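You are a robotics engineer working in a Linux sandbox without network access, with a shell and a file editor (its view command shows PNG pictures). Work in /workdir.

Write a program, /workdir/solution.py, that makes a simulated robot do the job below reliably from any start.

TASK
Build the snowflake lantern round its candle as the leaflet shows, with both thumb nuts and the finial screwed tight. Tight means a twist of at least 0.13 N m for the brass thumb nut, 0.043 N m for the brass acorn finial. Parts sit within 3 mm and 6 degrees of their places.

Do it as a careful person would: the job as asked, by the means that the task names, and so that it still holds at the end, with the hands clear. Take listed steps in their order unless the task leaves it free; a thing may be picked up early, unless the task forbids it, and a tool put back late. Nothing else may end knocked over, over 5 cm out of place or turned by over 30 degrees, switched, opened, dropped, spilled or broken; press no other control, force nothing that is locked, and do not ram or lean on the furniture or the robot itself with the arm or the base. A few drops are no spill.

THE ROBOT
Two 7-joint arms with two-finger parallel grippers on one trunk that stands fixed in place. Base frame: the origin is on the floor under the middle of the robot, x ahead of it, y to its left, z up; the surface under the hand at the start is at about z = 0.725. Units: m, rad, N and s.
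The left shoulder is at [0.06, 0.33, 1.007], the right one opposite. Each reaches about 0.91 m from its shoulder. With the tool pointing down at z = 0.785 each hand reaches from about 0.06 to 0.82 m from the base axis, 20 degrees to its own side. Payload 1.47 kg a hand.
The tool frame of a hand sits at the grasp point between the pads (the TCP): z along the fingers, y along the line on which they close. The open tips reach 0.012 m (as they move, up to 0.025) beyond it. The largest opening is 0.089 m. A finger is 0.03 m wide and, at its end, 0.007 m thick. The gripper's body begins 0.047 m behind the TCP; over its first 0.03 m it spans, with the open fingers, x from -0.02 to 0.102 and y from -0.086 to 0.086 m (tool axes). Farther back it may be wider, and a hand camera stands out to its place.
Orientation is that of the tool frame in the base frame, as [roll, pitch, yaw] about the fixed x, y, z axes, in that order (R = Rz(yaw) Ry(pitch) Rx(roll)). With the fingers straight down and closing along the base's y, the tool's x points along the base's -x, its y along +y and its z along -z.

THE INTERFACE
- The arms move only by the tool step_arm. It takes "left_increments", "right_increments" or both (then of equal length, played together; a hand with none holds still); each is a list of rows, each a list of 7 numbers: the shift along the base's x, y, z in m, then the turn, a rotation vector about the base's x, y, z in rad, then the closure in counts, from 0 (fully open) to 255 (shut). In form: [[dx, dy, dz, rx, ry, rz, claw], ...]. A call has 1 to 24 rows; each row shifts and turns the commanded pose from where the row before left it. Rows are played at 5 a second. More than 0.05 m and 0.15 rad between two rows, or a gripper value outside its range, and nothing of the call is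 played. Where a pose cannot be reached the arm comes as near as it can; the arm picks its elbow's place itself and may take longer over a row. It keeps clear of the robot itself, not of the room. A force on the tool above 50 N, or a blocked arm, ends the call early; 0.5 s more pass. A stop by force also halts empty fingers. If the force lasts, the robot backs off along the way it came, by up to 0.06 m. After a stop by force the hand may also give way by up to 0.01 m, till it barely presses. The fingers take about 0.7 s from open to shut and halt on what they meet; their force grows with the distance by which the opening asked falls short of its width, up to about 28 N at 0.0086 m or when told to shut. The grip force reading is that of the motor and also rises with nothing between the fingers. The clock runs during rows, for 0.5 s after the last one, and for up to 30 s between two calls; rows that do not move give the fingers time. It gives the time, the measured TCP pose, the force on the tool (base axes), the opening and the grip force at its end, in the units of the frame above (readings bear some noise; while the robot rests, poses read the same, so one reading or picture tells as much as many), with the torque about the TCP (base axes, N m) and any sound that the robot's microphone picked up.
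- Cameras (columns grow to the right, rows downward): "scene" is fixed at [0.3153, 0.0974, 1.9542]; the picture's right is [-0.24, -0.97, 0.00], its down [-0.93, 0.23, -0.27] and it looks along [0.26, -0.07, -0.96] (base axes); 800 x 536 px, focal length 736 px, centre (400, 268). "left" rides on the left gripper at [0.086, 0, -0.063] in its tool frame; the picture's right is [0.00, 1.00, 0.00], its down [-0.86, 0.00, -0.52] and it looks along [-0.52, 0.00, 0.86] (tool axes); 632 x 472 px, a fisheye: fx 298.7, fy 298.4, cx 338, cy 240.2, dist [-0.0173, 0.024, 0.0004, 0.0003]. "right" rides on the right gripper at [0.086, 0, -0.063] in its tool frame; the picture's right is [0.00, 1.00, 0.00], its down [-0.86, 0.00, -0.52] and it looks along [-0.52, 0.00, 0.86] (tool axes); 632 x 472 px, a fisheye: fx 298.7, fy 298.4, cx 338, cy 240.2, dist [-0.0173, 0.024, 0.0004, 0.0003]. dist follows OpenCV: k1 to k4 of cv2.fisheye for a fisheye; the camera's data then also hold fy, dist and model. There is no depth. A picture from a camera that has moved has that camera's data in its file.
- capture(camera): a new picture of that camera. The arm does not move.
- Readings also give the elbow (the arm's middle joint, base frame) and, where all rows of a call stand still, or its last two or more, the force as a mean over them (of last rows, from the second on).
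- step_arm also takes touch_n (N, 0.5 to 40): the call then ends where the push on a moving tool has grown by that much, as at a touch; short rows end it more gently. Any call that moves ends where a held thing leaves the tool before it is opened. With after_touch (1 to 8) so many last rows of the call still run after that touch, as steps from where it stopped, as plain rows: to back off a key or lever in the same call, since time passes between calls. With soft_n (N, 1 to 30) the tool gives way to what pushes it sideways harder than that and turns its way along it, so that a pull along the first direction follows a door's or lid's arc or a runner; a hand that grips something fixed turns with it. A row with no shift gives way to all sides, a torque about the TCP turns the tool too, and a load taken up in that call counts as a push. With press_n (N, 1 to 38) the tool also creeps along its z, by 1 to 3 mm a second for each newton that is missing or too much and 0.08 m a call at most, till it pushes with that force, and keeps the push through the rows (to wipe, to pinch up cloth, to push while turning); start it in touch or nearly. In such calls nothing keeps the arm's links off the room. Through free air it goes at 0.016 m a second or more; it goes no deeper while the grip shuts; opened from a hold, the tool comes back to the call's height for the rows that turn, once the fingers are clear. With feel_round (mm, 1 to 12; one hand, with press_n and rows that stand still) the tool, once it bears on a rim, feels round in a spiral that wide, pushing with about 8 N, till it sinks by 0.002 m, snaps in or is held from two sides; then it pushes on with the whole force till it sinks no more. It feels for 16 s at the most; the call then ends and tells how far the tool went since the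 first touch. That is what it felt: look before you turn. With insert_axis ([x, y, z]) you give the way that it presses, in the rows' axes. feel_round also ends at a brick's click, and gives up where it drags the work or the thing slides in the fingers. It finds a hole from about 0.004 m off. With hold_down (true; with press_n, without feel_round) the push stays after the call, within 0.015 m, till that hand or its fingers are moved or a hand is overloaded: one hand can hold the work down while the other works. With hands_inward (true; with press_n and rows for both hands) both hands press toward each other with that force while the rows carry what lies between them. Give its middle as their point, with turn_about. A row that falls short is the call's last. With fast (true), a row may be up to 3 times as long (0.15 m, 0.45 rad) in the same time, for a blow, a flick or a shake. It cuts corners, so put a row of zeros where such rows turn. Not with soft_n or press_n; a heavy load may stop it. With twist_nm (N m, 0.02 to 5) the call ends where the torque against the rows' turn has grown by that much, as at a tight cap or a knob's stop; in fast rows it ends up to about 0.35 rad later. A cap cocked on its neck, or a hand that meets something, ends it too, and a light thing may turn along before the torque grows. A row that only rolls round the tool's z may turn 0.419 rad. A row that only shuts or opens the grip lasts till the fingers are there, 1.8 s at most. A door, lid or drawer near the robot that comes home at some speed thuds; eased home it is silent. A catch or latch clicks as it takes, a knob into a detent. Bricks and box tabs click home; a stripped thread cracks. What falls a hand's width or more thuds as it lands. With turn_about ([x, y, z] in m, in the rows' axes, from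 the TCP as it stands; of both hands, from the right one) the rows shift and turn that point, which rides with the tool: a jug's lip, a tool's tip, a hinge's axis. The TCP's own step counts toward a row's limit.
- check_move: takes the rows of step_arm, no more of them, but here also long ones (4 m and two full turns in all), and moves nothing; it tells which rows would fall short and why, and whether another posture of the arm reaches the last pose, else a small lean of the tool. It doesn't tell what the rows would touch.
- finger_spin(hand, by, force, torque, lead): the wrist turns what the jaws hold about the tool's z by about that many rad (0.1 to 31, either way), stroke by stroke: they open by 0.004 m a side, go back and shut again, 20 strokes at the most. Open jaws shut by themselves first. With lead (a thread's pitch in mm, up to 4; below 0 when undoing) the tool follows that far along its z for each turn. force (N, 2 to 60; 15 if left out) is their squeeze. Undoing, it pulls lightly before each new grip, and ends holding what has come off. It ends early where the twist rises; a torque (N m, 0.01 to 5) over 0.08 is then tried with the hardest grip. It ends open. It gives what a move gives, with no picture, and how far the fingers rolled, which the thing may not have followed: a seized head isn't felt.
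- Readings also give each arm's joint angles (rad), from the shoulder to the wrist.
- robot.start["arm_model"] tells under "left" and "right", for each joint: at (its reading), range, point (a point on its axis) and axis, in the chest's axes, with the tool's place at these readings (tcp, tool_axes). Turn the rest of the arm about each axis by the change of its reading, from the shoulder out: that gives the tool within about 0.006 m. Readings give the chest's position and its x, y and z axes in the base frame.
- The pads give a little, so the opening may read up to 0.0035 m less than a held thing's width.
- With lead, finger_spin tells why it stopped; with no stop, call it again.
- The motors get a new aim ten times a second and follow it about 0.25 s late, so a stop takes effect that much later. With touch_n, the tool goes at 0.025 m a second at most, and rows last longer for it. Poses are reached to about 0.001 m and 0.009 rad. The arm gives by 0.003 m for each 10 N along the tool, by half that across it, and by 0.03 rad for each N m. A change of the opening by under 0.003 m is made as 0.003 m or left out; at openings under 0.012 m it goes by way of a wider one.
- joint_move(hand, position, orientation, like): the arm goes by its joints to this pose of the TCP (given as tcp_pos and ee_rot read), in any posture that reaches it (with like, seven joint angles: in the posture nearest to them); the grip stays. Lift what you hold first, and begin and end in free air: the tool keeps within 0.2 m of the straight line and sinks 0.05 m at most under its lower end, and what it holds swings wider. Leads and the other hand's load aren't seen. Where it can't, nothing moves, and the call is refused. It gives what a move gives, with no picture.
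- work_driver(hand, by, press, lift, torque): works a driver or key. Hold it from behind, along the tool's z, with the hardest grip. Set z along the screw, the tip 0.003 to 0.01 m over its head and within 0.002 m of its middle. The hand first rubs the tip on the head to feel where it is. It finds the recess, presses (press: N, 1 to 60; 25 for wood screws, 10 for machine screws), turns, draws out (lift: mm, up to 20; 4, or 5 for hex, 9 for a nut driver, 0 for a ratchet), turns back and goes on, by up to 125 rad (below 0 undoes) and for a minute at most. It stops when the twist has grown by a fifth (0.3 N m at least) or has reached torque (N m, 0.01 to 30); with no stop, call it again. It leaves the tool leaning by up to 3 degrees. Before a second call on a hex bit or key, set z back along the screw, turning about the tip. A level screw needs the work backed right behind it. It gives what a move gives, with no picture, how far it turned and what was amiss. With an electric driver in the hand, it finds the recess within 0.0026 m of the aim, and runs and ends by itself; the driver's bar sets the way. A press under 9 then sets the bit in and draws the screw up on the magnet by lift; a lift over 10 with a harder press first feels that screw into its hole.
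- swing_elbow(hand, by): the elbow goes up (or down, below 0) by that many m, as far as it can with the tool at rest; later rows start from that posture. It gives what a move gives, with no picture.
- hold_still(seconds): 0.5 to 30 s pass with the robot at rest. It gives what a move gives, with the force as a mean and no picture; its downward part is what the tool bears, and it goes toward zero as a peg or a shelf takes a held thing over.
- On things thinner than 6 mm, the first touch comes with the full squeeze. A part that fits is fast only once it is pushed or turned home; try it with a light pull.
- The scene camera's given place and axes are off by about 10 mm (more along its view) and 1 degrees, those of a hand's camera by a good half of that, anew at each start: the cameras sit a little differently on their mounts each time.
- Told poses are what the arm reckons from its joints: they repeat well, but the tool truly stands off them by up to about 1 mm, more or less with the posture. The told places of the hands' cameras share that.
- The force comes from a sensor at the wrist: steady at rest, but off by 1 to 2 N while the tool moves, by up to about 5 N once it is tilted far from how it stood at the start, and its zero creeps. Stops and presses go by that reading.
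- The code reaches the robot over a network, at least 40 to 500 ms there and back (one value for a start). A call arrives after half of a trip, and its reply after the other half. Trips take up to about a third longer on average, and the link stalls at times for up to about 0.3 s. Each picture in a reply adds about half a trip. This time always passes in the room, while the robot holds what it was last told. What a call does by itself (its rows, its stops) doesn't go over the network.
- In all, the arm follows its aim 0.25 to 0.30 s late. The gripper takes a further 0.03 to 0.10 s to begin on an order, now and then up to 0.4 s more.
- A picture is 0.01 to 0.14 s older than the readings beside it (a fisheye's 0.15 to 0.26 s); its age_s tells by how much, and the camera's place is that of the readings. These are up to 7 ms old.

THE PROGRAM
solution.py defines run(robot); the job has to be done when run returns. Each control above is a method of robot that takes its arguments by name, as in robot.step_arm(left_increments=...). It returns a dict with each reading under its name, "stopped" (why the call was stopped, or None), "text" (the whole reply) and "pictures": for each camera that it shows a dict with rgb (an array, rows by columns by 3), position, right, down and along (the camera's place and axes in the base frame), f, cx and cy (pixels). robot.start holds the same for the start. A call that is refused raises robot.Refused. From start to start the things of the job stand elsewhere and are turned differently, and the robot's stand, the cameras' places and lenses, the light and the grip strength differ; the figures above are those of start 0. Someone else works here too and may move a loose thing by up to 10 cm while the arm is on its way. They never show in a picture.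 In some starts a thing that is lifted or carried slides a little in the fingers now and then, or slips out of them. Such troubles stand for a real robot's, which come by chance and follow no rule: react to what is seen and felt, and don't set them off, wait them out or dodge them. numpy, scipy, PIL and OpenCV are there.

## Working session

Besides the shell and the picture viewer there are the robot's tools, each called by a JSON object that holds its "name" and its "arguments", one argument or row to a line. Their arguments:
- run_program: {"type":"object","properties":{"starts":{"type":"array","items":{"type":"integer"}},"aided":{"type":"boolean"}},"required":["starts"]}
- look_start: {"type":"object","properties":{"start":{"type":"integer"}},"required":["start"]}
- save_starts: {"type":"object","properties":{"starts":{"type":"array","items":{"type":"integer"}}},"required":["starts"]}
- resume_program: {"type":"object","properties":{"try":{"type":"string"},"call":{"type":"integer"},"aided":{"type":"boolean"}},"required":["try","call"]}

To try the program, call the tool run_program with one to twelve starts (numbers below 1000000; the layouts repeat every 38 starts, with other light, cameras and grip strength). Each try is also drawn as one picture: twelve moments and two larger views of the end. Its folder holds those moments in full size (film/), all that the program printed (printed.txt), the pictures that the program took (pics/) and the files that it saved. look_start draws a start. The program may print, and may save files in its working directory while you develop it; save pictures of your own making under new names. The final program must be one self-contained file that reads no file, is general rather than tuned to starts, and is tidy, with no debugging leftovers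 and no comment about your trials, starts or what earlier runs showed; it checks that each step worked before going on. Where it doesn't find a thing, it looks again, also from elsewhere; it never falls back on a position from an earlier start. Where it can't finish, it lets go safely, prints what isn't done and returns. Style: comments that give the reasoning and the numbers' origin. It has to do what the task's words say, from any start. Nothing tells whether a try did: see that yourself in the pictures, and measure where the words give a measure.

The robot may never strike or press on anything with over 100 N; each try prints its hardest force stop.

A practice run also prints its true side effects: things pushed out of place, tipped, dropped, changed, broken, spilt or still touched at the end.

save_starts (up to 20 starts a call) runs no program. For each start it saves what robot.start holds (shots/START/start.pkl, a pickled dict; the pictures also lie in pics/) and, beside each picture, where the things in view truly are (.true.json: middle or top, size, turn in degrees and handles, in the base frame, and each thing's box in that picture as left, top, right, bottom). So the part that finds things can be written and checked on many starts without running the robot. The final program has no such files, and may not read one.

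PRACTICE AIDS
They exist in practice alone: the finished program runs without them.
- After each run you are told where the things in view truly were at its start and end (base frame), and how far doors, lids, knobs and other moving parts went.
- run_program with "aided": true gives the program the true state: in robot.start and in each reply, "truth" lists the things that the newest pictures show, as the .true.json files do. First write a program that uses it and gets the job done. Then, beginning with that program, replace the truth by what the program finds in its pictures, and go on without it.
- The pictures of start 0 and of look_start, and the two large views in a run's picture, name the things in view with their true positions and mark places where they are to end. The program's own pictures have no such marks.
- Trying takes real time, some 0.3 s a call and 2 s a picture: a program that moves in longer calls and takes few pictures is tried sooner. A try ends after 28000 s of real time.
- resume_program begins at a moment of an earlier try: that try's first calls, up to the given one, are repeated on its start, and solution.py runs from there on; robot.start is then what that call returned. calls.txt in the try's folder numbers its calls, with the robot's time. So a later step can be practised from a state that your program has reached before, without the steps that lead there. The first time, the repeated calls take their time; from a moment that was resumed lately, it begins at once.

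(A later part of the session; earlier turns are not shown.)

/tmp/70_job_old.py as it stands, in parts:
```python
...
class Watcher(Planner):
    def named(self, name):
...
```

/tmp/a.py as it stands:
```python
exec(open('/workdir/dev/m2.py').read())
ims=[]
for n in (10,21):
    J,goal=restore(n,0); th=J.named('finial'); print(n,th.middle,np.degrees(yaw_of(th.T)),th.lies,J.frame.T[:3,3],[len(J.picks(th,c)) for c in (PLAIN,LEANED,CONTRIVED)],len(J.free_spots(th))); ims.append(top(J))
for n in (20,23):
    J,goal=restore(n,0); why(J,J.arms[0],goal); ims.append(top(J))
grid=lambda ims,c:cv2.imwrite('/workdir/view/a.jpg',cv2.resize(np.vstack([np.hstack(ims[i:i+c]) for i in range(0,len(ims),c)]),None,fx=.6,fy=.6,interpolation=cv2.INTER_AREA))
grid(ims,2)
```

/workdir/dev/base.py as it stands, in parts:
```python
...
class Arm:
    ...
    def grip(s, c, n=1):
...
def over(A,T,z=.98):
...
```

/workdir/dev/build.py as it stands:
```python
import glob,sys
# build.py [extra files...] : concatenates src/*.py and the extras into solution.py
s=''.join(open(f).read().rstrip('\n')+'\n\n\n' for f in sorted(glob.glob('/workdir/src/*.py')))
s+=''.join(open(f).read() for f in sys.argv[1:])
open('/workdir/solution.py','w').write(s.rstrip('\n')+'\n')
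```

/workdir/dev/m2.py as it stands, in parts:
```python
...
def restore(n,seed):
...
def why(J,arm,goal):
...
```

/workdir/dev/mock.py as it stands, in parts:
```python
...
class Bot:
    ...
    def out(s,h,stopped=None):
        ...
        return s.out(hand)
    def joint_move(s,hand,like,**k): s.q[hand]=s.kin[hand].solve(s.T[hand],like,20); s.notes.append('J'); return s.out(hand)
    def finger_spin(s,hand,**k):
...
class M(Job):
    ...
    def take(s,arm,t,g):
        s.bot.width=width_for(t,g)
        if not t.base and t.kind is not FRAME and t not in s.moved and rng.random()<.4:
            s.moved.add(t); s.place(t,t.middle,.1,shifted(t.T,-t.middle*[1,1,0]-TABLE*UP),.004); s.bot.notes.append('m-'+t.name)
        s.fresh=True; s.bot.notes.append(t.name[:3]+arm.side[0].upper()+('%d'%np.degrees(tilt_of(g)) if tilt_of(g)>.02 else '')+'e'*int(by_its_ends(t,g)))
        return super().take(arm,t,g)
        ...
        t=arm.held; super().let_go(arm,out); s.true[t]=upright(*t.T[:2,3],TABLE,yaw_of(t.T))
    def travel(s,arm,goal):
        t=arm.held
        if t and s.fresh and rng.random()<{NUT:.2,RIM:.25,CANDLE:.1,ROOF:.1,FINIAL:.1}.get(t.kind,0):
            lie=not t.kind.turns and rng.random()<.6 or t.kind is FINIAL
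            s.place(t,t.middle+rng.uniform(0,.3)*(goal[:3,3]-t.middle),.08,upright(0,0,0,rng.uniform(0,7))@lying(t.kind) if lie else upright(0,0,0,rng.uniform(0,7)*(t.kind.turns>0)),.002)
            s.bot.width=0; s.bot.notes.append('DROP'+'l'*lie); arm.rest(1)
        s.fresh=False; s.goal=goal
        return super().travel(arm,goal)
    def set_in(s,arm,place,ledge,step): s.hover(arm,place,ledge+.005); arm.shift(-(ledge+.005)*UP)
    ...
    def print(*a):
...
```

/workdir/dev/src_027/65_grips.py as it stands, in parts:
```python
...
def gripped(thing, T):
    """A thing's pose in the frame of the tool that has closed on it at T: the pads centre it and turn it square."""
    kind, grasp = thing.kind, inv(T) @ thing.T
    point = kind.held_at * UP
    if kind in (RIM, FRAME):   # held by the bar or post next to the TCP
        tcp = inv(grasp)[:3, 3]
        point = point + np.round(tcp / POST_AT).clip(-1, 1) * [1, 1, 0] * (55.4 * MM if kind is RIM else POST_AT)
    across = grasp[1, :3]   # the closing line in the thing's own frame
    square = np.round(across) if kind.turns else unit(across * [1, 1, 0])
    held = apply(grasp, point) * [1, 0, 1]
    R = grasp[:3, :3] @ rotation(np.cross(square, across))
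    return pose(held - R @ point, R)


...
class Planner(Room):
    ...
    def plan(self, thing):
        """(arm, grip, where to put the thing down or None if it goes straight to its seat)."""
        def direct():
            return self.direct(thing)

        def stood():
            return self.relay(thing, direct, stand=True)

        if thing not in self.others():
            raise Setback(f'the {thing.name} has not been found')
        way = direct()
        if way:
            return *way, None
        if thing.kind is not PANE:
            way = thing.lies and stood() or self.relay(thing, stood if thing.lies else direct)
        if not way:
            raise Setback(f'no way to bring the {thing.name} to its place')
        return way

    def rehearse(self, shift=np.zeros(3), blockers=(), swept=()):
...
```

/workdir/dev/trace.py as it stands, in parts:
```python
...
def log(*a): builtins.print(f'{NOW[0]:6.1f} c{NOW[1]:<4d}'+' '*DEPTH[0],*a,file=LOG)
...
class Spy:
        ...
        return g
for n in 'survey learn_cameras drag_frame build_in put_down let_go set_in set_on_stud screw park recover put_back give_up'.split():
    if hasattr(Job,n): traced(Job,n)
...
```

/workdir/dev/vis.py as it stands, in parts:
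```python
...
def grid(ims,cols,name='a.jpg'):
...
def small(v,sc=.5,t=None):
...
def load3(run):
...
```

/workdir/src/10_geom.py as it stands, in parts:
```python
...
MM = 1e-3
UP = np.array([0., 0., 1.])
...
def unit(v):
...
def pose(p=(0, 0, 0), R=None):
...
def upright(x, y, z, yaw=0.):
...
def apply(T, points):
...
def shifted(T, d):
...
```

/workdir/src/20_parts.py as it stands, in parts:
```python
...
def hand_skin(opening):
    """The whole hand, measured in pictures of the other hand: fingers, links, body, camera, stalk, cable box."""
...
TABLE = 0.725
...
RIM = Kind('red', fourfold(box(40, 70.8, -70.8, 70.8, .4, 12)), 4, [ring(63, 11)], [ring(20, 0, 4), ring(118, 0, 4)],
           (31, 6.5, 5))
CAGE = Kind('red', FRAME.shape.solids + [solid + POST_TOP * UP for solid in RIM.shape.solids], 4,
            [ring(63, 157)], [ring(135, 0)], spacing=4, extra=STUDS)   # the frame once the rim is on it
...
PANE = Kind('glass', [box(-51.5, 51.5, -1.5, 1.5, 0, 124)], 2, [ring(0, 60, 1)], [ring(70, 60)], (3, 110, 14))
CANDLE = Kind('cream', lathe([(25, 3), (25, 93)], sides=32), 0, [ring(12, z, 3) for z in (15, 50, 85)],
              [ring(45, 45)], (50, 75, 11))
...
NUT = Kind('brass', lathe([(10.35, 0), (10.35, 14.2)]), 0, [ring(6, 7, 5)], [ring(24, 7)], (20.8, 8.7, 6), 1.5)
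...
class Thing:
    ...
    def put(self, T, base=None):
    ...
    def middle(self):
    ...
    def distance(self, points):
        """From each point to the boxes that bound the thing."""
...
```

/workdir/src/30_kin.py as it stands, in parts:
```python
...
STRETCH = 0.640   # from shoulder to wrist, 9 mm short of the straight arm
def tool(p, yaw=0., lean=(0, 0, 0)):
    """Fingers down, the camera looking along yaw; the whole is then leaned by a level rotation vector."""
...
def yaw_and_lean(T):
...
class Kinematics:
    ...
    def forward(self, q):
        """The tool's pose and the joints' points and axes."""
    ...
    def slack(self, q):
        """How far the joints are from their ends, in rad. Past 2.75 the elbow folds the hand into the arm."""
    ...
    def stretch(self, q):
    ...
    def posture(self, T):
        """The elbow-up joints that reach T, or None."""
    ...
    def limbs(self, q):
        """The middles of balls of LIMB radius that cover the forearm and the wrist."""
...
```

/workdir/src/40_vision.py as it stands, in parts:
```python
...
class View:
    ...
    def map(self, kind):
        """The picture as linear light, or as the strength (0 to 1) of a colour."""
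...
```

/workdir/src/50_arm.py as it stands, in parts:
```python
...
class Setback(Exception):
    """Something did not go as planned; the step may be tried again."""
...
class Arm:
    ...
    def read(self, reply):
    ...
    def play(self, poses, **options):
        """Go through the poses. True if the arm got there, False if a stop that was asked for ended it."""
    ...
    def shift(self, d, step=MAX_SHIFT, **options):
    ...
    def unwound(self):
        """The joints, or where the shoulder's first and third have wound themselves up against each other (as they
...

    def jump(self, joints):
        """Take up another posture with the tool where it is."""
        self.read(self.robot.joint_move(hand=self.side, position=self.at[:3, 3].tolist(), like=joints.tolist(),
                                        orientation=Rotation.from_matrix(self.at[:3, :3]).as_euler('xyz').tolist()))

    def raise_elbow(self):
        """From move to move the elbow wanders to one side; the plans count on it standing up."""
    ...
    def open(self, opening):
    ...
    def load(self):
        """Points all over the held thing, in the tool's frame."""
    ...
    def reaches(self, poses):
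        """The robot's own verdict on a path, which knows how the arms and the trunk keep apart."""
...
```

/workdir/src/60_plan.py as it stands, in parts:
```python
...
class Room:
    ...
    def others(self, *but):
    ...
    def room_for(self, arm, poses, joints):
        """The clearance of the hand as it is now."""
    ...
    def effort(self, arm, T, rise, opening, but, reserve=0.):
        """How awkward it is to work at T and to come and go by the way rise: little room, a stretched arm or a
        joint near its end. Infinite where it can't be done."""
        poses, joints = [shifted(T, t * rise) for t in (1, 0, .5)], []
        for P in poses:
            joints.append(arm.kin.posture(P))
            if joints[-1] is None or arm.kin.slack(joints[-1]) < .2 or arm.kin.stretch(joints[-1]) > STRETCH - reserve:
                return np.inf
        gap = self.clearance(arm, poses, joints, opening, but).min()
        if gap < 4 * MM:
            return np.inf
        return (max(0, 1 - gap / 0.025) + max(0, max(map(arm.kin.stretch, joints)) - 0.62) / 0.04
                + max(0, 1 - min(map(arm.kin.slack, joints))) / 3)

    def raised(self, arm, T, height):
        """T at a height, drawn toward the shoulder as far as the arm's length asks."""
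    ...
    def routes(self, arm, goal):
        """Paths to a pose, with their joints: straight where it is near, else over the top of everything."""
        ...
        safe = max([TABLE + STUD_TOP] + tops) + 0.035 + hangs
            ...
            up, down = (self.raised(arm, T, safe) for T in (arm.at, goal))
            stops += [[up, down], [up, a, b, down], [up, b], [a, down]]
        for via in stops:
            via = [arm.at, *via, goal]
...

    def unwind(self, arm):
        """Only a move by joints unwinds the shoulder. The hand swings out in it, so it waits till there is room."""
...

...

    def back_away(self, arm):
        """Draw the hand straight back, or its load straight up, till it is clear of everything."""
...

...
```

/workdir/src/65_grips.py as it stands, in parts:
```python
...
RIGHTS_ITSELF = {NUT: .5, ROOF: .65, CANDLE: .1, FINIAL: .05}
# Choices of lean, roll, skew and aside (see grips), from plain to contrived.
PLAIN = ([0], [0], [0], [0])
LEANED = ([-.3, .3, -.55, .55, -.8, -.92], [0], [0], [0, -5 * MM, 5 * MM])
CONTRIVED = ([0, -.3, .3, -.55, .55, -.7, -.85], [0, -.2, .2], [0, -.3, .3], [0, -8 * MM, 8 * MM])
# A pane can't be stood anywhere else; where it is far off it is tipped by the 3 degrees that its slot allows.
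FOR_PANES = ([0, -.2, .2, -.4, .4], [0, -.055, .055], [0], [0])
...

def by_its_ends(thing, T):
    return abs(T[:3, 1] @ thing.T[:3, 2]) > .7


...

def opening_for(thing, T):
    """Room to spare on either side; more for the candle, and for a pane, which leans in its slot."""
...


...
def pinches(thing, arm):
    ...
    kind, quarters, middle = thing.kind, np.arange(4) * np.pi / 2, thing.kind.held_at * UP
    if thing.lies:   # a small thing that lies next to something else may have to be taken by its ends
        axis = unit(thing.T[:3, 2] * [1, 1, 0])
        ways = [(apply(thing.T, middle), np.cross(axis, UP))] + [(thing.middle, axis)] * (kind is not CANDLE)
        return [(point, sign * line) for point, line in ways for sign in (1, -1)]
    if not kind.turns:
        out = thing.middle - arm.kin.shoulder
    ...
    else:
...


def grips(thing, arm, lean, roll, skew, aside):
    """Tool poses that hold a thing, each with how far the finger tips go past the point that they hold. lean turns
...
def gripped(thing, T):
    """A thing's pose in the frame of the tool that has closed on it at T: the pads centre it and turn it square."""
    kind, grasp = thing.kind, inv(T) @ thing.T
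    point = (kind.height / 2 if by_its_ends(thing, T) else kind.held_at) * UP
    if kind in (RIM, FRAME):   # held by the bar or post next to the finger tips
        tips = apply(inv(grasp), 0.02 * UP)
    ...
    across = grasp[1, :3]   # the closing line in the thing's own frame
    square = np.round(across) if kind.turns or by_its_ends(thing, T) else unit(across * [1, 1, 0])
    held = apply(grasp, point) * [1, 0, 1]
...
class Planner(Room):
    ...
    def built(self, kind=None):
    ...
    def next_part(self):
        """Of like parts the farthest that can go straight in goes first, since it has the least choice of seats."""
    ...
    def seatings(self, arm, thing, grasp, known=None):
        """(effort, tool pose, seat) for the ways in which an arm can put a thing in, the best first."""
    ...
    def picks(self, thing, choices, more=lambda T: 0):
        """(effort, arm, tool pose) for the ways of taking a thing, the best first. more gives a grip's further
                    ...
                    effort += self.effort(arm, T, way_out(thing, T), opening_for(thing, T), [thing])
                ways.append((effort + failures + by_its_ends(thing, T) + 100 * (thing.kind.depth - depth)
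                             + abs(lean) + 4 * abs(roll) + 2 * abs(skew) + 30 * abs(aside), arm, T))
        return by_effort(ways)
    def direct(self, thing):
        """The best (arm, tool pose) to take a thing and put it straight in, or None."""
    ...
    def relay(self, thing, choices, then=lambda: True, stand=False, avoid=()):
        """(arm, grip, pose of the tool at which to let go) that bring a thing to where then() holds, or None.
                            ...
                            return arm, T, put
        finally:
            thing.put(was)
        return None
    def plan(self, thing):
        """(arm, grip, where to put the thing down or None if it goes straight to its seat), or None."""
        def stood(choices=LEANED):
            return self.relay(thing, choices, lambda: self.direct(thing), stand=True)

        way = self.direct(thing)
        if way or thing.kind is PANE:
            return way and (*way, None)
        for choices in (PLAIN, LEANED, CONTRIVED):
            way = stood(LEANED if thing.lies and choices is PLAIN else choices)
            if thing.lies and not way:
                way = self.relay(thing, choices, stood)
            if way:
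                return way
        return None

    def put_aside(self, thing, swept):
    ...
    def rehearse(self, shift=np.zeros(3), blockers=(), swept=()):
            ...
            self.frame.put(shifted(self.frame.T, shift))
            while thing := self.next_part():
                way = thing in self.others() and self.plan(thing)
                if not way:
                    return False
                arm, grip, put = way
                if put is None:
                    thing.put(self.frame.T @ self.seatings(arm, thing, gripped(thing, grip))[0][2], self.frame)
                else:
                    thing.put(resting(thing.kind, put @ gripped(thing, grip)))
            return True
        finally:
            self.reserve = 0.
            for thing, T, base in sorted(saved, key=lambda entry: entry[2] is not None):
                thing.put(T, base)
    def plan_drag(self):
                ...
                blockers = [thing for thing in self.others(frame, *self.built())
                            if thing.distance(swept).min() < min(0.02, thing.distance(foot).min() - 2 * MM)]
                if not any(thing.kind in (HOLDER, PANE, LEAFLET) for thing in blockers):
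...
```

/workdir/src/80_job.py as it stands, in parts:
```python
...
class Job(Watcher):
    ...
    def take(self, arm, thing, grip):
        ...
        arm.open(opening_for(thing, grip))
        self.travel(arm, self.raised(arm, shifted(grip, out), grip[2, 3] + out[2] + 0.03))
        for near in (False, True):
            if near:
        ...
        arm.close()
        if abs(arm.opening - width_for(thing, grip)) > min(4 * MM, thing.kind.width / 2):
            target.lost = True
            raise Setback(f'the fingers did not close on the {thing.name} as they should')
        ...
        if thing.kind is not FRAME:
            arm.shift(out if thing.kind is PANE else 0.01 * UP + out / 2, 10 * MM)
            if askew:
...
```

View /workdir/view/a.jpg

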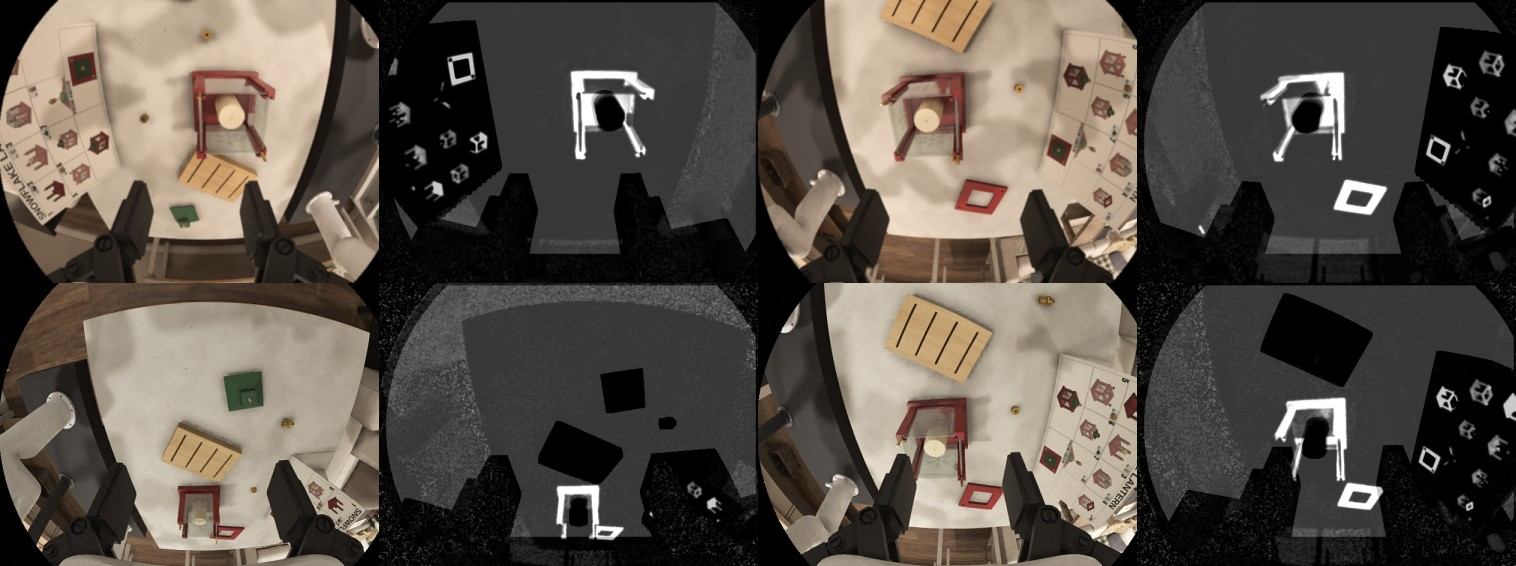

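```bash
cd /workdir; sed -i "1s/.*/exec(open('\/workdir\/dev\/mock.py').read().split(\"\\\\nif __name__\")[0])/" dev/m2.py; head -1 dev/m2.py; python /tmp/a.py
```

```text
exec(open('/workdir/dev/mock.py').read().split("\nif __name__")[0])
10 [0.784 0.12  0.736] 153.0 True [ 0.525 -0.114  0.725] [0, 0, 0] 25
21 [0.887 0.128 0.736] -55.00000000000001 True [ 0.555 -0.173  0.725] [0, 0, 0] 25
at [0.284 0.032 0.782] -120.0 54.0 [ 1.915  1.392 -1.092  1.468 -2.801 -1.331 -1.189] goal [0.36 0.55 1.06] -54.0 0.0 [-0.633 -0.363  0.     2.136  0.     1.368  1.571]
at [0.714 0.293 0.829] 103.0 17.0 [ 0.277  0.899 -0.218  1.125 -0.117  1.238 -1.169] goal [0.67  0.249 0.825] 103.0 32.0 [ 0.305  0.891  0.     1.161 -0.474  1.411 -0.885]
2 [ 0.479  0.908 -0.291  1.173 -0.257  1.362 -0.989] 0.001 1
12 [ 0.449  0.902 -0.241  1.171 -0.295  1.368 -0.97 ] 0.001 11
16 [ 0.454  0.903 -0.249  1.172 -0.289  1.367 -0.973] 0.001 14
18 [ 0.445  0.901 -0.233  1.171 -0.301  1.369 -0.968] 0.001 17
12 [ 0.463  0.905 -0.265  1.172 -0.277  1.365 -0.979] 0.001 10
19 [ 0.439  0.9   -0.224  1.171 -0.308  1.371 -0.964] 0.001 17
13 [ 0.462  0.904 -0.261  1.172 -0.279  1.366 -0.978] 0.001 12
14 [ 0.451  0.902 -0.244  1.171 -0.293  1.368 -0.972] 0.001 12
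```

```bash
cd /workdir; cat runs/*_start21/printed.txt 2>/dev/null | head -5; python - <<'E'
import json,glob
for s in range(38):
    L=[t for c in ('scene','left','right') for t in json.load(open(f'/workdir/shots/{s}/pics/000_{c}.true.json'))['things'] if 'leaflet' in t['name']]
    print(s,L[0]['centre'][:2] if L else None,L[0]['yaw'] if L else '',end='; ')
print(L)
E
```

```text
0 None ; 1 None ; 2 None ; 3 None ; 4 None ; 5 None ; 6 None ; 7 [0.843, 0.024] -85.0; 8 None ; 9 None ; 10 None ; 11 None ; 12 None ; 13 None ; 14 None ; 15 None ; 16 None ; 17 None ; 18 None ; 19 None ; 20 [0.82, -0.024] -82.0; 21 None ; 22 None ; 23 None ; 24 None ; 25 None ; 26 None ; 27 None ; 28 None ; 29 None ; 30 None ; 31 None ; 32 None ; 33 None ; 34 None ; 35 None ; 36 None ; 37 None ; []
```

View /workdir/view/a.jpg

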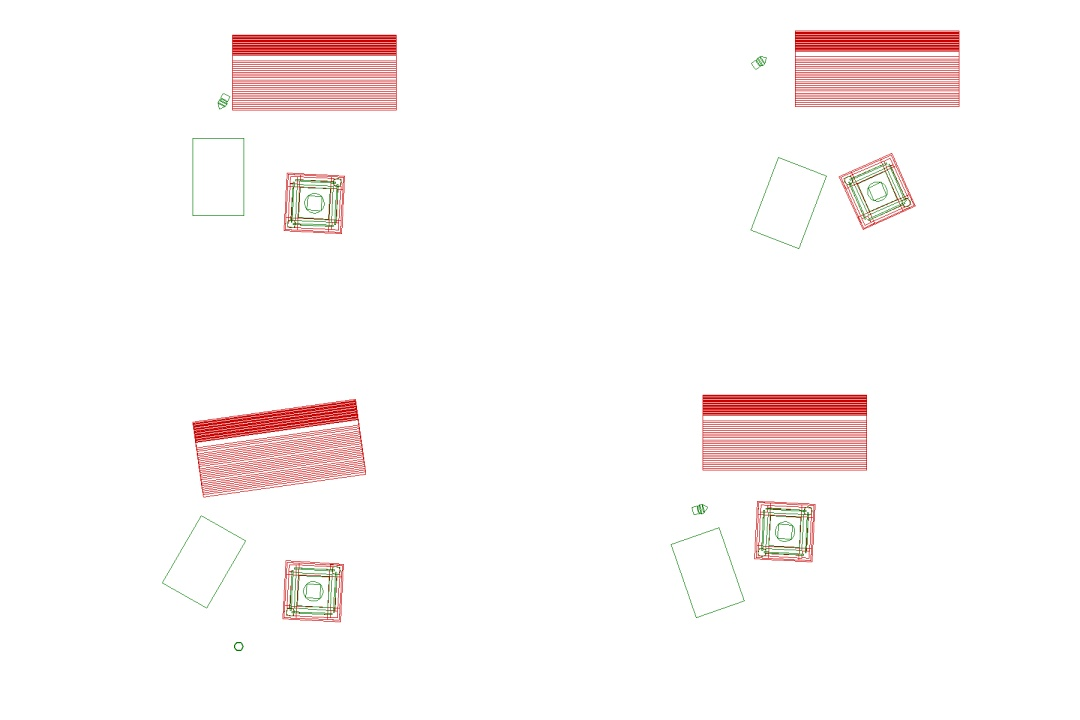

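```bash
cd /workdir; python - <<'E'
def sub(f,a,b,n=1):
    s=open(f).read(); assert s.count(a)>=1,(f,a); assert n==0 or s.count(a)==n,(f,a,s.count(a)); open(f,'w').write(s.replace(a,b))
f='src/65_grips.py'
sub(f,"""CONTRIVED = ([0, -.3, .3, -.55, .55, -.7, -.85], [0, -.2, .2], [0, -.3, .3], [0, -8 * MM, 8 * MM])
""","")
sub(f,"(see grips), from plain to contrived.","(see grips).")
s=open(f).read()
a=s.index('def by_its_ends('); b=s.index('def opening_for(')
s=s[:a]+'''def contrived(thing):
    """The choices for a thing that is far off or hemmed in. Only a round thing can be taken out of square, and a
    small one that lies even by its ends."""
    skews = [0] if thing.kind.turns else [0, -.17, .17]
    if thing.lies:
        skews = [0] if thing.kind is CANDLE else np.arange(-4, 6) * np.pi / 10
    rolls = [0] if thing.kind is RIM else [0, -.17, .17]
    return [0, -.3, .3, -.55, .55, -.75, -.92], rolls, skews, [0, -8 * MM, 8 * MM]


def skewed(thing, T):
    """Whether the fingers take a lying thing out of square; their friction may then keep it so."""
    return thing.lies and abs(T[:3, 1] @ thing.T[:3, 2]) > .2


def width_for(thing, T):
    return np.ptp(thing.kind.shape.points @ thing.T[:3, :3].T @ T[:3, 1]) if skewed(thing, T) else thing.kind.width


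'''+s[b:]
open(f,'w').write(s)
sub(f,"""    if thing.lies:   # a small thing that lies next to something else may have to be taken by its ends
        axis = unit(thing.T[:3, 2] * [1, 1, 0])
        ways = [(apply(thing.T, middle), np.cross(axis, UP))] + [(thing.middle, axis)] * (kind is not CANDLE)
        return [(point, sign * line) for point, line in ways for sign in (1, -1)]
""","""    if thing.lies:
        return [(apply(thing.T, middle), sign * unit(np.cross(thing.T[:3, 2], UP))) for sign in (1, -1)]
""")
sub(f,"""    point = (kind.height / 2 if by_its_ends(thing, T) else kind.held_at) * UP
""","""    if skewed(thing, T):
        return grasp
    point = kind.held_at * UP
""")
sub(f,"if kind.turns or by_its_ends(thing, T) else","if kind.turns else")
sub(f,"effort + failures + by_its_ends(thing, T) + ","effort + failures + ")
sub(f,"+ 2 * abs(skew) +","+ abs(skew) +")
sub(f,"""        for choices in (PLAIN, LEANED, CONTRIVED):
            way = stood(LEANED if thing.lies and choices is PLAIN else choices)
            if thing.lies and not way:
                way = self.relay(thing, choices, stood)
            if way:
                return way
        return None
""","""        way = thing.lies and stood()
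        for choices in (PLAIN, LEANED, contrived(thing)):
            way = way or self.relay(thing, choices, stood if thing.lies else direct)
        return way
""")
sub(f,"""        def stood(choices=LEANED):
            return self.relay(thing, choices, lambda: self.direct(thing), stand=True)

        way = self.direct(thing)
""","""        def direct():
            return self.direct(thing)

        def stood():
            return self.relay(thing, LEANED, direct, stand=True)

        way = direct()
""")
s=open(f).read()
a=s.index("            while thing := self.next_part():"); b=s.index("        finally:\n            self.reserve = 0.")
s=s[:a]+'''            while thing := self.next_part():
                if thing.kind is PANE:
                    ways = filter(None, [self.direct(thing)])
                else:   # it can be put down and taken anew, so any plain grip will do
                    thing.put(upright(*thing.T[:2, 3], TABLE))
                    ways = [(arm, T) for arm in self.arms for T, _ in grips(thing, arm, 0, 0, 0, 0)]
                seats = (seat for arm, T in ways for *_, seat in self.seatings(arm, thing, gripped(thing, T)))
                seat = next(seats, None)
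                if seat is None:
                    return False
                thing.put(self.frame.T @ seat, self.frame)
            return True
'''+s[b:]
s=s.replace("if thing.distance(swept).min() < min(0.02,","if thing.distance(swept).min() < min(0.03,")
open(f,'w').write(s)

f='src/80_job.py'
sub(f,"""        self.travel(arm, self.raised(arm, shifted(grip, out), grip[2, 3] + out[2] + 0.03))
""","""        first = self.raised(arm, shifted(grip, out), grip[2, 3] + out[2] + 0.03)   # the thing may have been moved
        self.travel(arm, first if self.effort(arm, first, 0 * UP, arm.opening, [thing]) < np.inf else shifted(grip, out))
""")
sub(f,"""        if abs(arm.opening - width_for(thing, grip)) > min(4 * MM, thing.kind.width / 2):
""","""        least = min(thing.kind.width, thing.kind.height) if skewed(thing, grip) else thing.kind.width
        spare = min(4 * MM, least / 2)
        if not least - spare < arm.opening < width_for(thing, grip) + spare:
""")

f='src/60_plan.py'
sub(f,"""            if joints[-1] is None or arm.kin.slack(joints[-1]) < .2 or arm.kin.stretch(joints[-1]) > STRETCH - reserve:
                return np.inf
""","""            q = joints[-1]
            if q is None or arm.kin.slack(q) < .2 or arm.kin.stretch(q) > STRETCH - reserve or abs(q[4]) > 2.2:
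                return np.inf
""")
sub(f,"""                + max(0, 1 - min(map(arm.kin.slack, joints))) / 3)""","""                + max(0, 1 - min(map(arm.kin.slack, joints))) / 3 + max(0, abs(joints[1][4]) - 1.2))""")
sub(f,"""a stretched arm or a
        joint near its end. Infinite where it can't be done.""","""a stretched arm, a
        joint near its end or a forearm turned over. Infinite where it can't be done.""")
s=open(f).read()
a=s.index("    def unwind("); b=s.index("    def back_away(")
s=s[:a]+'''    def jump(self, arm, joints):
        """Go by the joints, if there is room for the hand to swing out as it does then. True if it went."""
        trail = np.linspace(arm.joints, joints, 20)
        poses = [arm.kin.forward(q)[0] for q in trail]
        gaps = self.room_for(arm, poses, trail)
        if (gaps >= np.minimum(0.035, gaps[0] + 3 * MM * np.arange(20))).all() and gaps[0] > 0.01:
            with suppress(arm.robot.Refused):
                arm.jump(poses[-1] if np.linalg.norm(poses[-1] - arm.at) > .02 else arm.at, joints)
                return True
        return False

    def travel(self, arm, goal, again=True):
        """Go to a pose in free air."""
        if arm.unwound() is not arm.joints:   # only a move by joints unwinds the shoulder
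            self.jump(arm, arm.unwound())
        arm.raise_elbow()
        routes = []
        for path, joints in self.routes(arm, goal):
            # Only near its ends need a path come close to anything.
            ends = np.min([[np.linalg.norm(T[:3, 3] - E[:3, 3]) for T in path] for E in (arm.at, goal)], 0)
            share = (self.room_for(arm, path, joints) / np.minimum(0.03, 0.004 + ends / 4)).min()
            plain = abs(joints[-1][4]) < 2.3 and abs(joints[-1][2]) < 1.2
            if share >= 1 and plain and arm.reaches(path):
                return arm.play(path)
            routes.append((min(share, 1), plain, path))
        for share, plain, path in sorted(routes, key=lambda route: -route[0]):
            if share > .3 and not (share == 1 and plain) and arm.reaches(path):
                return arm.play(path)
        # The arm may have got into a posture that no straight way leads out of.
        for T in (arm.at, goal) * again:
            q = arm.kin.posture(self.raised(arm, tool(T[:3, 3], yaw_and_lean(T)[0]), TABLE + 0.3))
            if q is not None and arm.kin.slack(q) > .1 and self.jump(arm, q):
                return self.travel(arm, goal, again=False)
        raise Setback(f'no free way for the {arm.side} arm')

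'''+s[b:]
open(f,'w').write(s)
sub('src/50_arm.py','''    def jump(self, joints):
        """Take up another posture with the tool where it is."""
        self.read(self.robot.joint_move(hand=self.side, position=self.at[:3, 3].tolist(), like=joints.tolist(),
                                        orientation=Rotation.from_matrix(self.at[:3, :3]).as_euler('xyz').tolist()))
''','''    def jump(self, T, joints):
        self.read(self.robot.joint_move(hand=self.side, position=T[:3, 3].tolist(), like=joints.tolist(),
                                        orientation=Rotation.from_matrix(T[:3, :3]).as_euler('xyz').tolist()))
''')
f='dev/mock.py'
sub(f,"def joint_move(s,hand,like,**k): s.q","def joint_move(s,hand,like,position,orientation): s.T[hand]=pose(position,Rotation.from_euler('xyz',orientation).as_matrix()); s.q")
sub(f,"'e'*int(by_its_ends(t,g))","'e'*int(skewed(t,g))")
sub(f,"def travel(s,arm,goal):","def travel(s,arm,goal,again=True):")
sub(f,"super().travel(arm,goal)","super().travel(arm,goal,again)")
E
cat > dev/mc.sh <<'E'
#!/bin/bash
# mc.sh SEED
cd /workdir; export OMP_NUM_THREADS=1
timeout 560 python dev/mock.py 0 38 2 $1 > /tmp/m0.txt 2>&1 & timeout 560 python dev/mock.py 1 38 2 $1 > /tmp/m1.txt 2>&1; wait
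cat /tmp/m0.txt /tmp/m1.txt | sed -E 's/(\[[^]]*\] )(\1)+/\1x /g' | awk '{n++; if (NF>3 || $3+0>60) print} END{print n" runs"}'
E
bash dev/mc.sh 0
```

```text
1 FAIL 259s canR panR panR panR panR rimR m-nut nutR nutL17 nutL [no way to bring the other nut to its place] x [Not built in: other nut, roof, finial]
21 FAIL 21s canR panR panR panR panR rimR othR nutL nutR rooL rooR m-finial finL42e [no way to bring the finial to its place] x J [no way to bring the finial to its place] x [Not built in: finial]
23 ok 10s canL panL panL panL panL11 rimR m-nut nutR nutR m-other nut othL othL17 othL m-roof rooL17 rooL m-finial finL17 finL31 [no free way for the left arm] finL
38 runs
```

```bash
cd /workdir; cat > /tmp/a.py <<'E'
exec(open('/workdir/dev/m2.py').read())
J,goal=restore(1,0); th=J.named('other nut'); print(th.middle,J.frame.T[:3,3],[(t.name,t.distance(th.middle[None])[0].round(3)) for t in J.others(th) if t.distance(th.middle[None])[0]<.1],[len(J.picks(th,c)) for c in (PLAIN,LEANED)]); print([len(J.seatings(a,th,gripped(th,next(grips(th,a,0,0,0,0))[0]))) for a in J.arms],[J.frame.T@s for s in J.seats(NUT)][0][:3,3])
J,goal=restore(21,0); th=J.named('finial'); print(th.middle)
J,goal=restore(23,0); a=J.arms[0]; why(J,a,goal); q=a.kin.posture(goal); print(J.room_for(a,[goal],[q]), [(t.name,t.distance(a.kin.limbs(q)).min().round(3),t.distance(apply(goal,hand_skin(.041))).min().round(3)) for t in J.things[:4]])
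E
python /tmp/a.py; bash dev/mc.sh 1
```

```text
[ 0.684 -0.019  0.732] [ 0.569 -0.036  0.725] [('frame', np.float64(0.042)), ('leaflet', np.float64(0.079)), ('candle', np.float64(0.091)), ('pane', np.float64(0.059)), ('pane', np.float64(0.094)), ('pane', np.float64(0.077))] [0, 0]
[0, 8] [ 0.627 -0.09   0.883]
[0.948 0.176 0.736]
at [0.668 0.26  0.786] 103.0 32.0 [ 0.469  0.939 -0.292  1.236 -0.257  1.268 -0.971] goal [ 0.364 -0.028  0.782] -120.0 54.0 [ 1.194  0.725  0.     1.713 -0.691  1.444  2.605]
31 [ 1.158  0.726  0.044  1.711 -0.714  1.458  2.619] 0.002 0
34 [ 1.154  0.726  0.048  1.71  -0.716  1.46   2.621] 0.001 1
37 [ 0.789  0.806  0.512  1.682 -0.958  1.646  2.757] 0.002 0
34 [ 1.497  0.759 -0.367  1.734 -0.482  1.334  2.469] 0.003 1
41 [ 1.117  0.729  0.093  1.708 -0.74   1.475  2.635] 0.003 1
35 [ 1.379  0.737 -0.225  1.726 -0.568  1.374  2.526] 0.003 1
36 [ 1.221  0.725 -0.033  1.715 -0.674  1.433  2.594] 0.002 0
[0.055] [('frame', np.float64(0.332), np.float64(0.131)), ('leaflet', np.float64(0.537), np.float64(0.363)), ('rim', np.float64(0.332), np.float64(0.151)), ('holder', np.float64(0.427), np.float64(0.176))]
28 ok 10s canL panL panL panL panR11 rimR nutR othR17 othR rooL17 rooR finL m-finial finR17 J [no free way for the right arm] finR17 J [no free way for the right arm] finR finL finL31 finL
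1 FAIL 264s canR panR panR panR panR m-rim rimR rimR m-nut nutR nutR [no way to bring the other nut to its place] x [Not built in: other nut, roof, finial]
38 runs
```

```bash
cd /workdir; python - <<'E'
def sub(f,a,b,n=1):
    s=open(f).read(); assert s.count(a)>=1,(f,a); assert n==0 or s.count(a)==n,(f,a,s.count(a)); open(f,'w').write(s.replace(a,b))
f='src/65_grips.py'
sub(f,"""                else:   # it can be put down and taken anew, so any plain grip will do
""","""                elif (not thing.lost and self.frame.distance(thing.middle[None]) < 0.15
                      and not (self.picks(thing, PLAIN) or self.picks(thing, LEANED))):
                    return False   # the lantern hems it in
                else:   # it can be put down and taken anew, so any plain grip will do
""")
sub('src/80_job.py',"arm.shift(out if thing.kind is PANE else 0.01 * UP + out / 2, 10 * MM)","arm.shift(out, 10 * MM)")
sub('src/60_plan.py',"""            stops += [[up, down], [up, a, b, down], [up, b], [a, down]]
""","""            leave, come = (T @ pose(-0.06 * UP) for T in (arm.at, goal))
            stops += [[leave, a, b, come], [up, down], [up, a, b, down], [up, b], [a, down]]
""")
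E
bash dev/mc.sh 2; bash dev/mc.sh 3
```

```text
28 ok 14s canL panL panL panL panR11 rimR nutR m-other nut othR17 othR17 othR m-roof rooL17 rooL17 rooR J finL finR17 J [no free way for the right arm] finR17 J [no free way for the right arm] finR finR31 m-finial finR finL
38 runs
28 ok 11s canL panL panL panL panR11 m-rim rimR rimR nutR othR17 othR m-roof rooL17 rooL17 rooR J finL finR17 J [no free way for the right arm] m-finial finR17 J [no free way for the right arm] finR finR45 finR
38 runs
```

```bash
cd /workdir; cat dev/hook.py; ls runs | grep -v -E "^0[0-9][0-9]_start[0-9]+$" | head; cat > dev/t24.py <<'E'
exec(open('/workdir/dev/off.py').read())
np.set_printoptions(precision=3,suppress=True,linewidth=160)
V=load3('025_start0'); n=len(V); print(n,[v.s['tag'] for v in V[-12:]])
for v in V[-8:]: print([(t['centre'],t['tilt']) for t in v.s['truth'] if 'rim' in t['name']])
grid([small(v,.6,str(k)) for k,v in list(enumerate(V))[-9:]],3)
E
python dev/t24.py
```

```text
import pickle
SH=[]; TAG=['']
def _look(self):
    r=self.robot.capture(camera=self.side); pic=r['pictures'][self.side]
    SH.append(dict(tag=TAG[0],h=self.side,pic={k:(cv2.imencode('.png',v)[1] if k=='rgb' else v) for k,v in pic.items()},at=self.at.copy(),op=self.opening,truth=r.get('truth'),mount=self.mount.copy(),balance=self.balance.copy()))
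    with open('shots.pkl','ab') as f: pickle.dump(SH[-1],f)
    return View(pic,self)
Arm.look=_look
47 ['257', '261', '268', '270', '283', '287', '291', '296', '300', '304', '312', '314']
[([0.763, -0.282, 0.731], 0)]
[([0.763, -0.282, 0.731], 0)]
[([0.763, -0.282, 0.731], 0)]
[([0.763, -0.282, 0.731], 0)]
[([0.763, -0.282, 0.731], 0)]
[([0.763, -0.282, 0.731], 0)]
[([0.763, -0.282, 0.731], 0)]
[([0.763, -0.282, 0.731], 0)]
```

View /workdir/view/a.jpg

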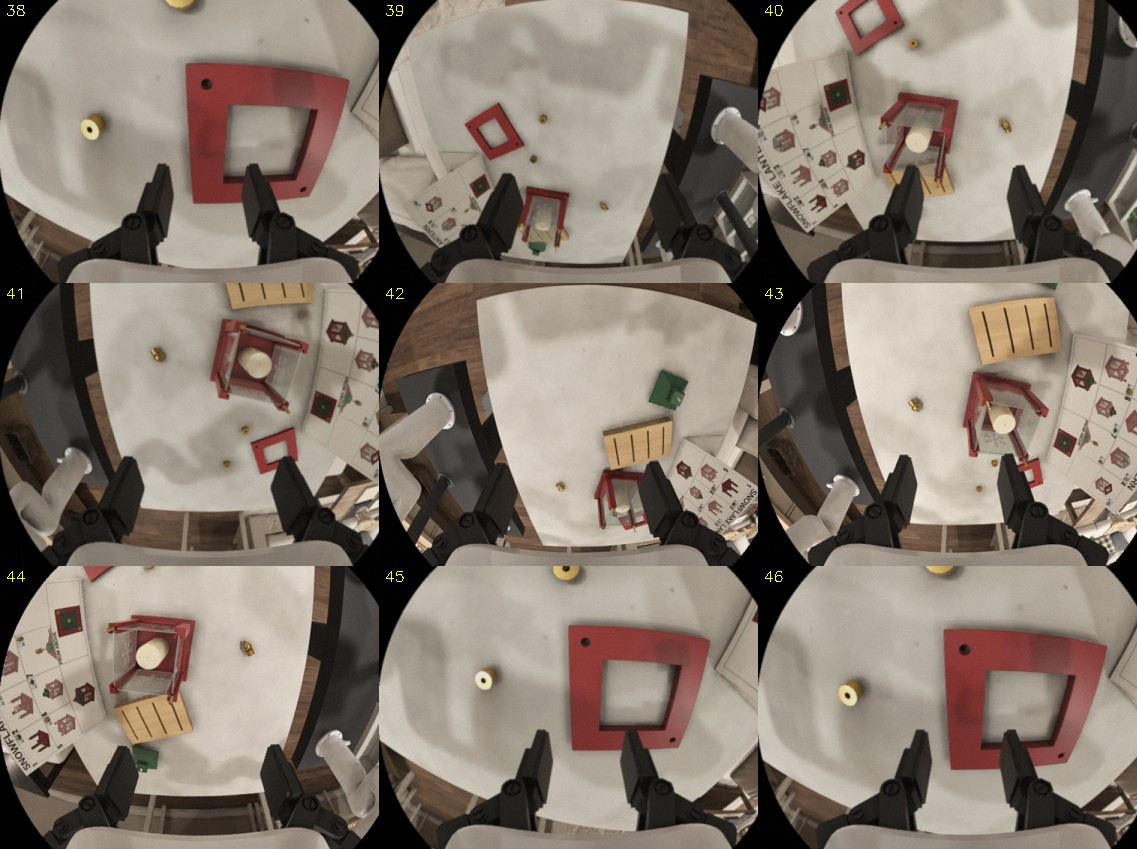

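```bash
cd /workdir; cat > dev/resume.py <<'E'

# ======== DEV RESUME: dev/res.txt holds: run, look index, names to mark built, names to mark fallen
def restore(robot):
    cfg=eval(open('/workdir/dev/res.txt').read()); S=[]
    f=open(f"/workdir/runs/{cfg['run']}/shots.pkl",'rb')
    while True:
        try: S.append(pickle.load(f))
        except EOFError: break
    S=[s for s in S if int(s['tag'])<=cfg['call']]
    spy=Spy(robot); spy.start={**pickle.load(open('/workdir/shots/0/start.pkl','rb')),**robot.start}
    J=Job(spy); named=lambda n:next(t for t in J.things if t.name==n)
    for t,(n,T,b,lost,held) in zip(J.things,S[-1]['things']): t.put(T); t.lost=lost
    for t,(n,T,b,lost,held) in zip(J.things,S[-1]['things']):
        if b: t.put(T,named(b))
    for n in cfg.get('built',[]):
        t=next(t for t,s in zip(J.things,S[-1]['things']) if t.name==n and (s[4] or n!='pane')); t.put(min((J.frame.T@s for s in J.seats(t.kind)),key=lambda P:np.linalg.norm((P-t.T)[:2,3])),J.frame); t.lost=False
    for n in cfg.get('fell',[]): named(n).lost=named(n).fell=True
    if J.built(RIM): J.frame.kind=CAGE
    for a in J.arms:
        s=[s for s in S if s['h']==a.side][-1]; a.mount=s['mount']; a.balance=s['balance']
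    J.prepared=True; J.named=named; NOW[1]=cfg['call']
    return J,cfg
class Stop(Exception): pass
def run(robot):
    try:
        J,cfg=restore(robot)
        if cfg.get('until'):
            bi=J.build_in
            def build_in(t):
                if t.name==cfg['until']: raise Stop
                bi(t)
            J.build_in=build_in
        if cfg.get('script'): exec(open('/workdir/dev/'+cfg['script']).read(),globals(),dict(J=J,cfg=cfg))
        else: J.run()
        log('END')
    except Stop: log('END')
    except Exception: log(traceback.format_exc()); builtins.print('CRASH',traceback.format_exc()[-300:])
E
sed -i "s/for n in 'survey learn_cameras/for n in 'survey inspect learn_cameras/" dev/trace.py
echo "dict(run='027_start15',call=379,built=['nut'],until='roof')" > dev/res.txt; python dev/build.py dev/trace.py dev/resume.py; sed -n 376,384p runs/027_start15/calls.txt | cut -c1-120; tail -n 22 runs/027_start15/log.txt | head -8 | cut -c1-150
```

```text
376 733.5 s finger_spin
377 734.5 s step_arm
378 754.2 s finger_spin
379 755.7 s step_arm
380 759.1 s check_move
381 762.2 s step_arm
 755.7 c379  build_in other nut
 755.7 c379  PRINT Setback: no way to bring the other nut to its place
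 755.7 c379  recover
 755.7 c379  build_in other nut
 755.7 c379  PRINT Setback: no way to bring the other nut to its place
 755.7 c379  recover
 755.7 c379  build_in other nut
 755.7 c379  PRINT Setback: no way to bring the other nut to its place
```

{"name": "resume_program", "arguments": {
  "try": "027_start15",
  "call": 379,
  "aided": true
}}

```text
start 15: the program ran to its end; ended at 1386 s after 400 calls; force stops 0; side effects: none; picture: runs/028_start15/film.png
truly, at the start (base frame, m): red lantern frame middle [0.561, -0.144, 0.81], turned -102.0 degrees; cream church candle middle [0.419, -0.29, 0.772], turned -32.0 degrees; snowflake pane middle [0.529, 0.049, 0.793], turned -95.0 degrees; snowflake pane middle [0.577, 0.046, 0.793], turned -95.0 degrees; snowflake pane middle [0.621, 0.042, 0.793], turned -95.0 degrees; snowflake pane middle [0.669, 0.039, 0.793], turned -95.0 degrees; red top rim middle [0.545, -0.447, 0.731], turned -92.0 degrees; green lantern roof middle [0.83, 0.162, 0.761], turned -128.0 degrees; brass thumb nut middle [0.705, -0.249, 0.732], turned -104.0 degrees; brass thumb nut middle [0.521, -0.292, 0.732], turned -38.0 degrees; brass acorn finial middle [0.583, 0.247, 0.737], turned 84.0 degrees; pane holder middle [0.599, 0.044, 0.739], turned -95.0 degrees
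truly, at the end (base frame, m): red lantern frame middle [0.561, -0.144, 0.81], turned -102.0 degrees; cream church candle middle [0.561, -0.145, 0.785], turned 4.0 degrees; snowflake pane middle [0.55, -0.2, 0.807], turned 168.0 degrees; snowflake pane middle [0.573, -0.09, 0.807], turned 168.0 degrees; snowflake pane middle [0.615, -0.156, 0.807], turned -102.0 degrees; snowflake pane middle [0.507, -0.133, 0.807], turned -102.0 degrees; red top rim middle [0.562, -0.145, 0.877], turned -102.0 degrees; green lantern roof middle [0.83, 0.162, 0.761], turned -128.0 degrees; brass thumb nut middle [0.37, 0.0, 0.732], turned -122.0 degrees; brass thumb nut middle [0.604, -0.211, 0.89], turned 88.0 degrees; brass acorn finial middle [0.583, 0.247, 0.737], turned 84.0 degrees
```

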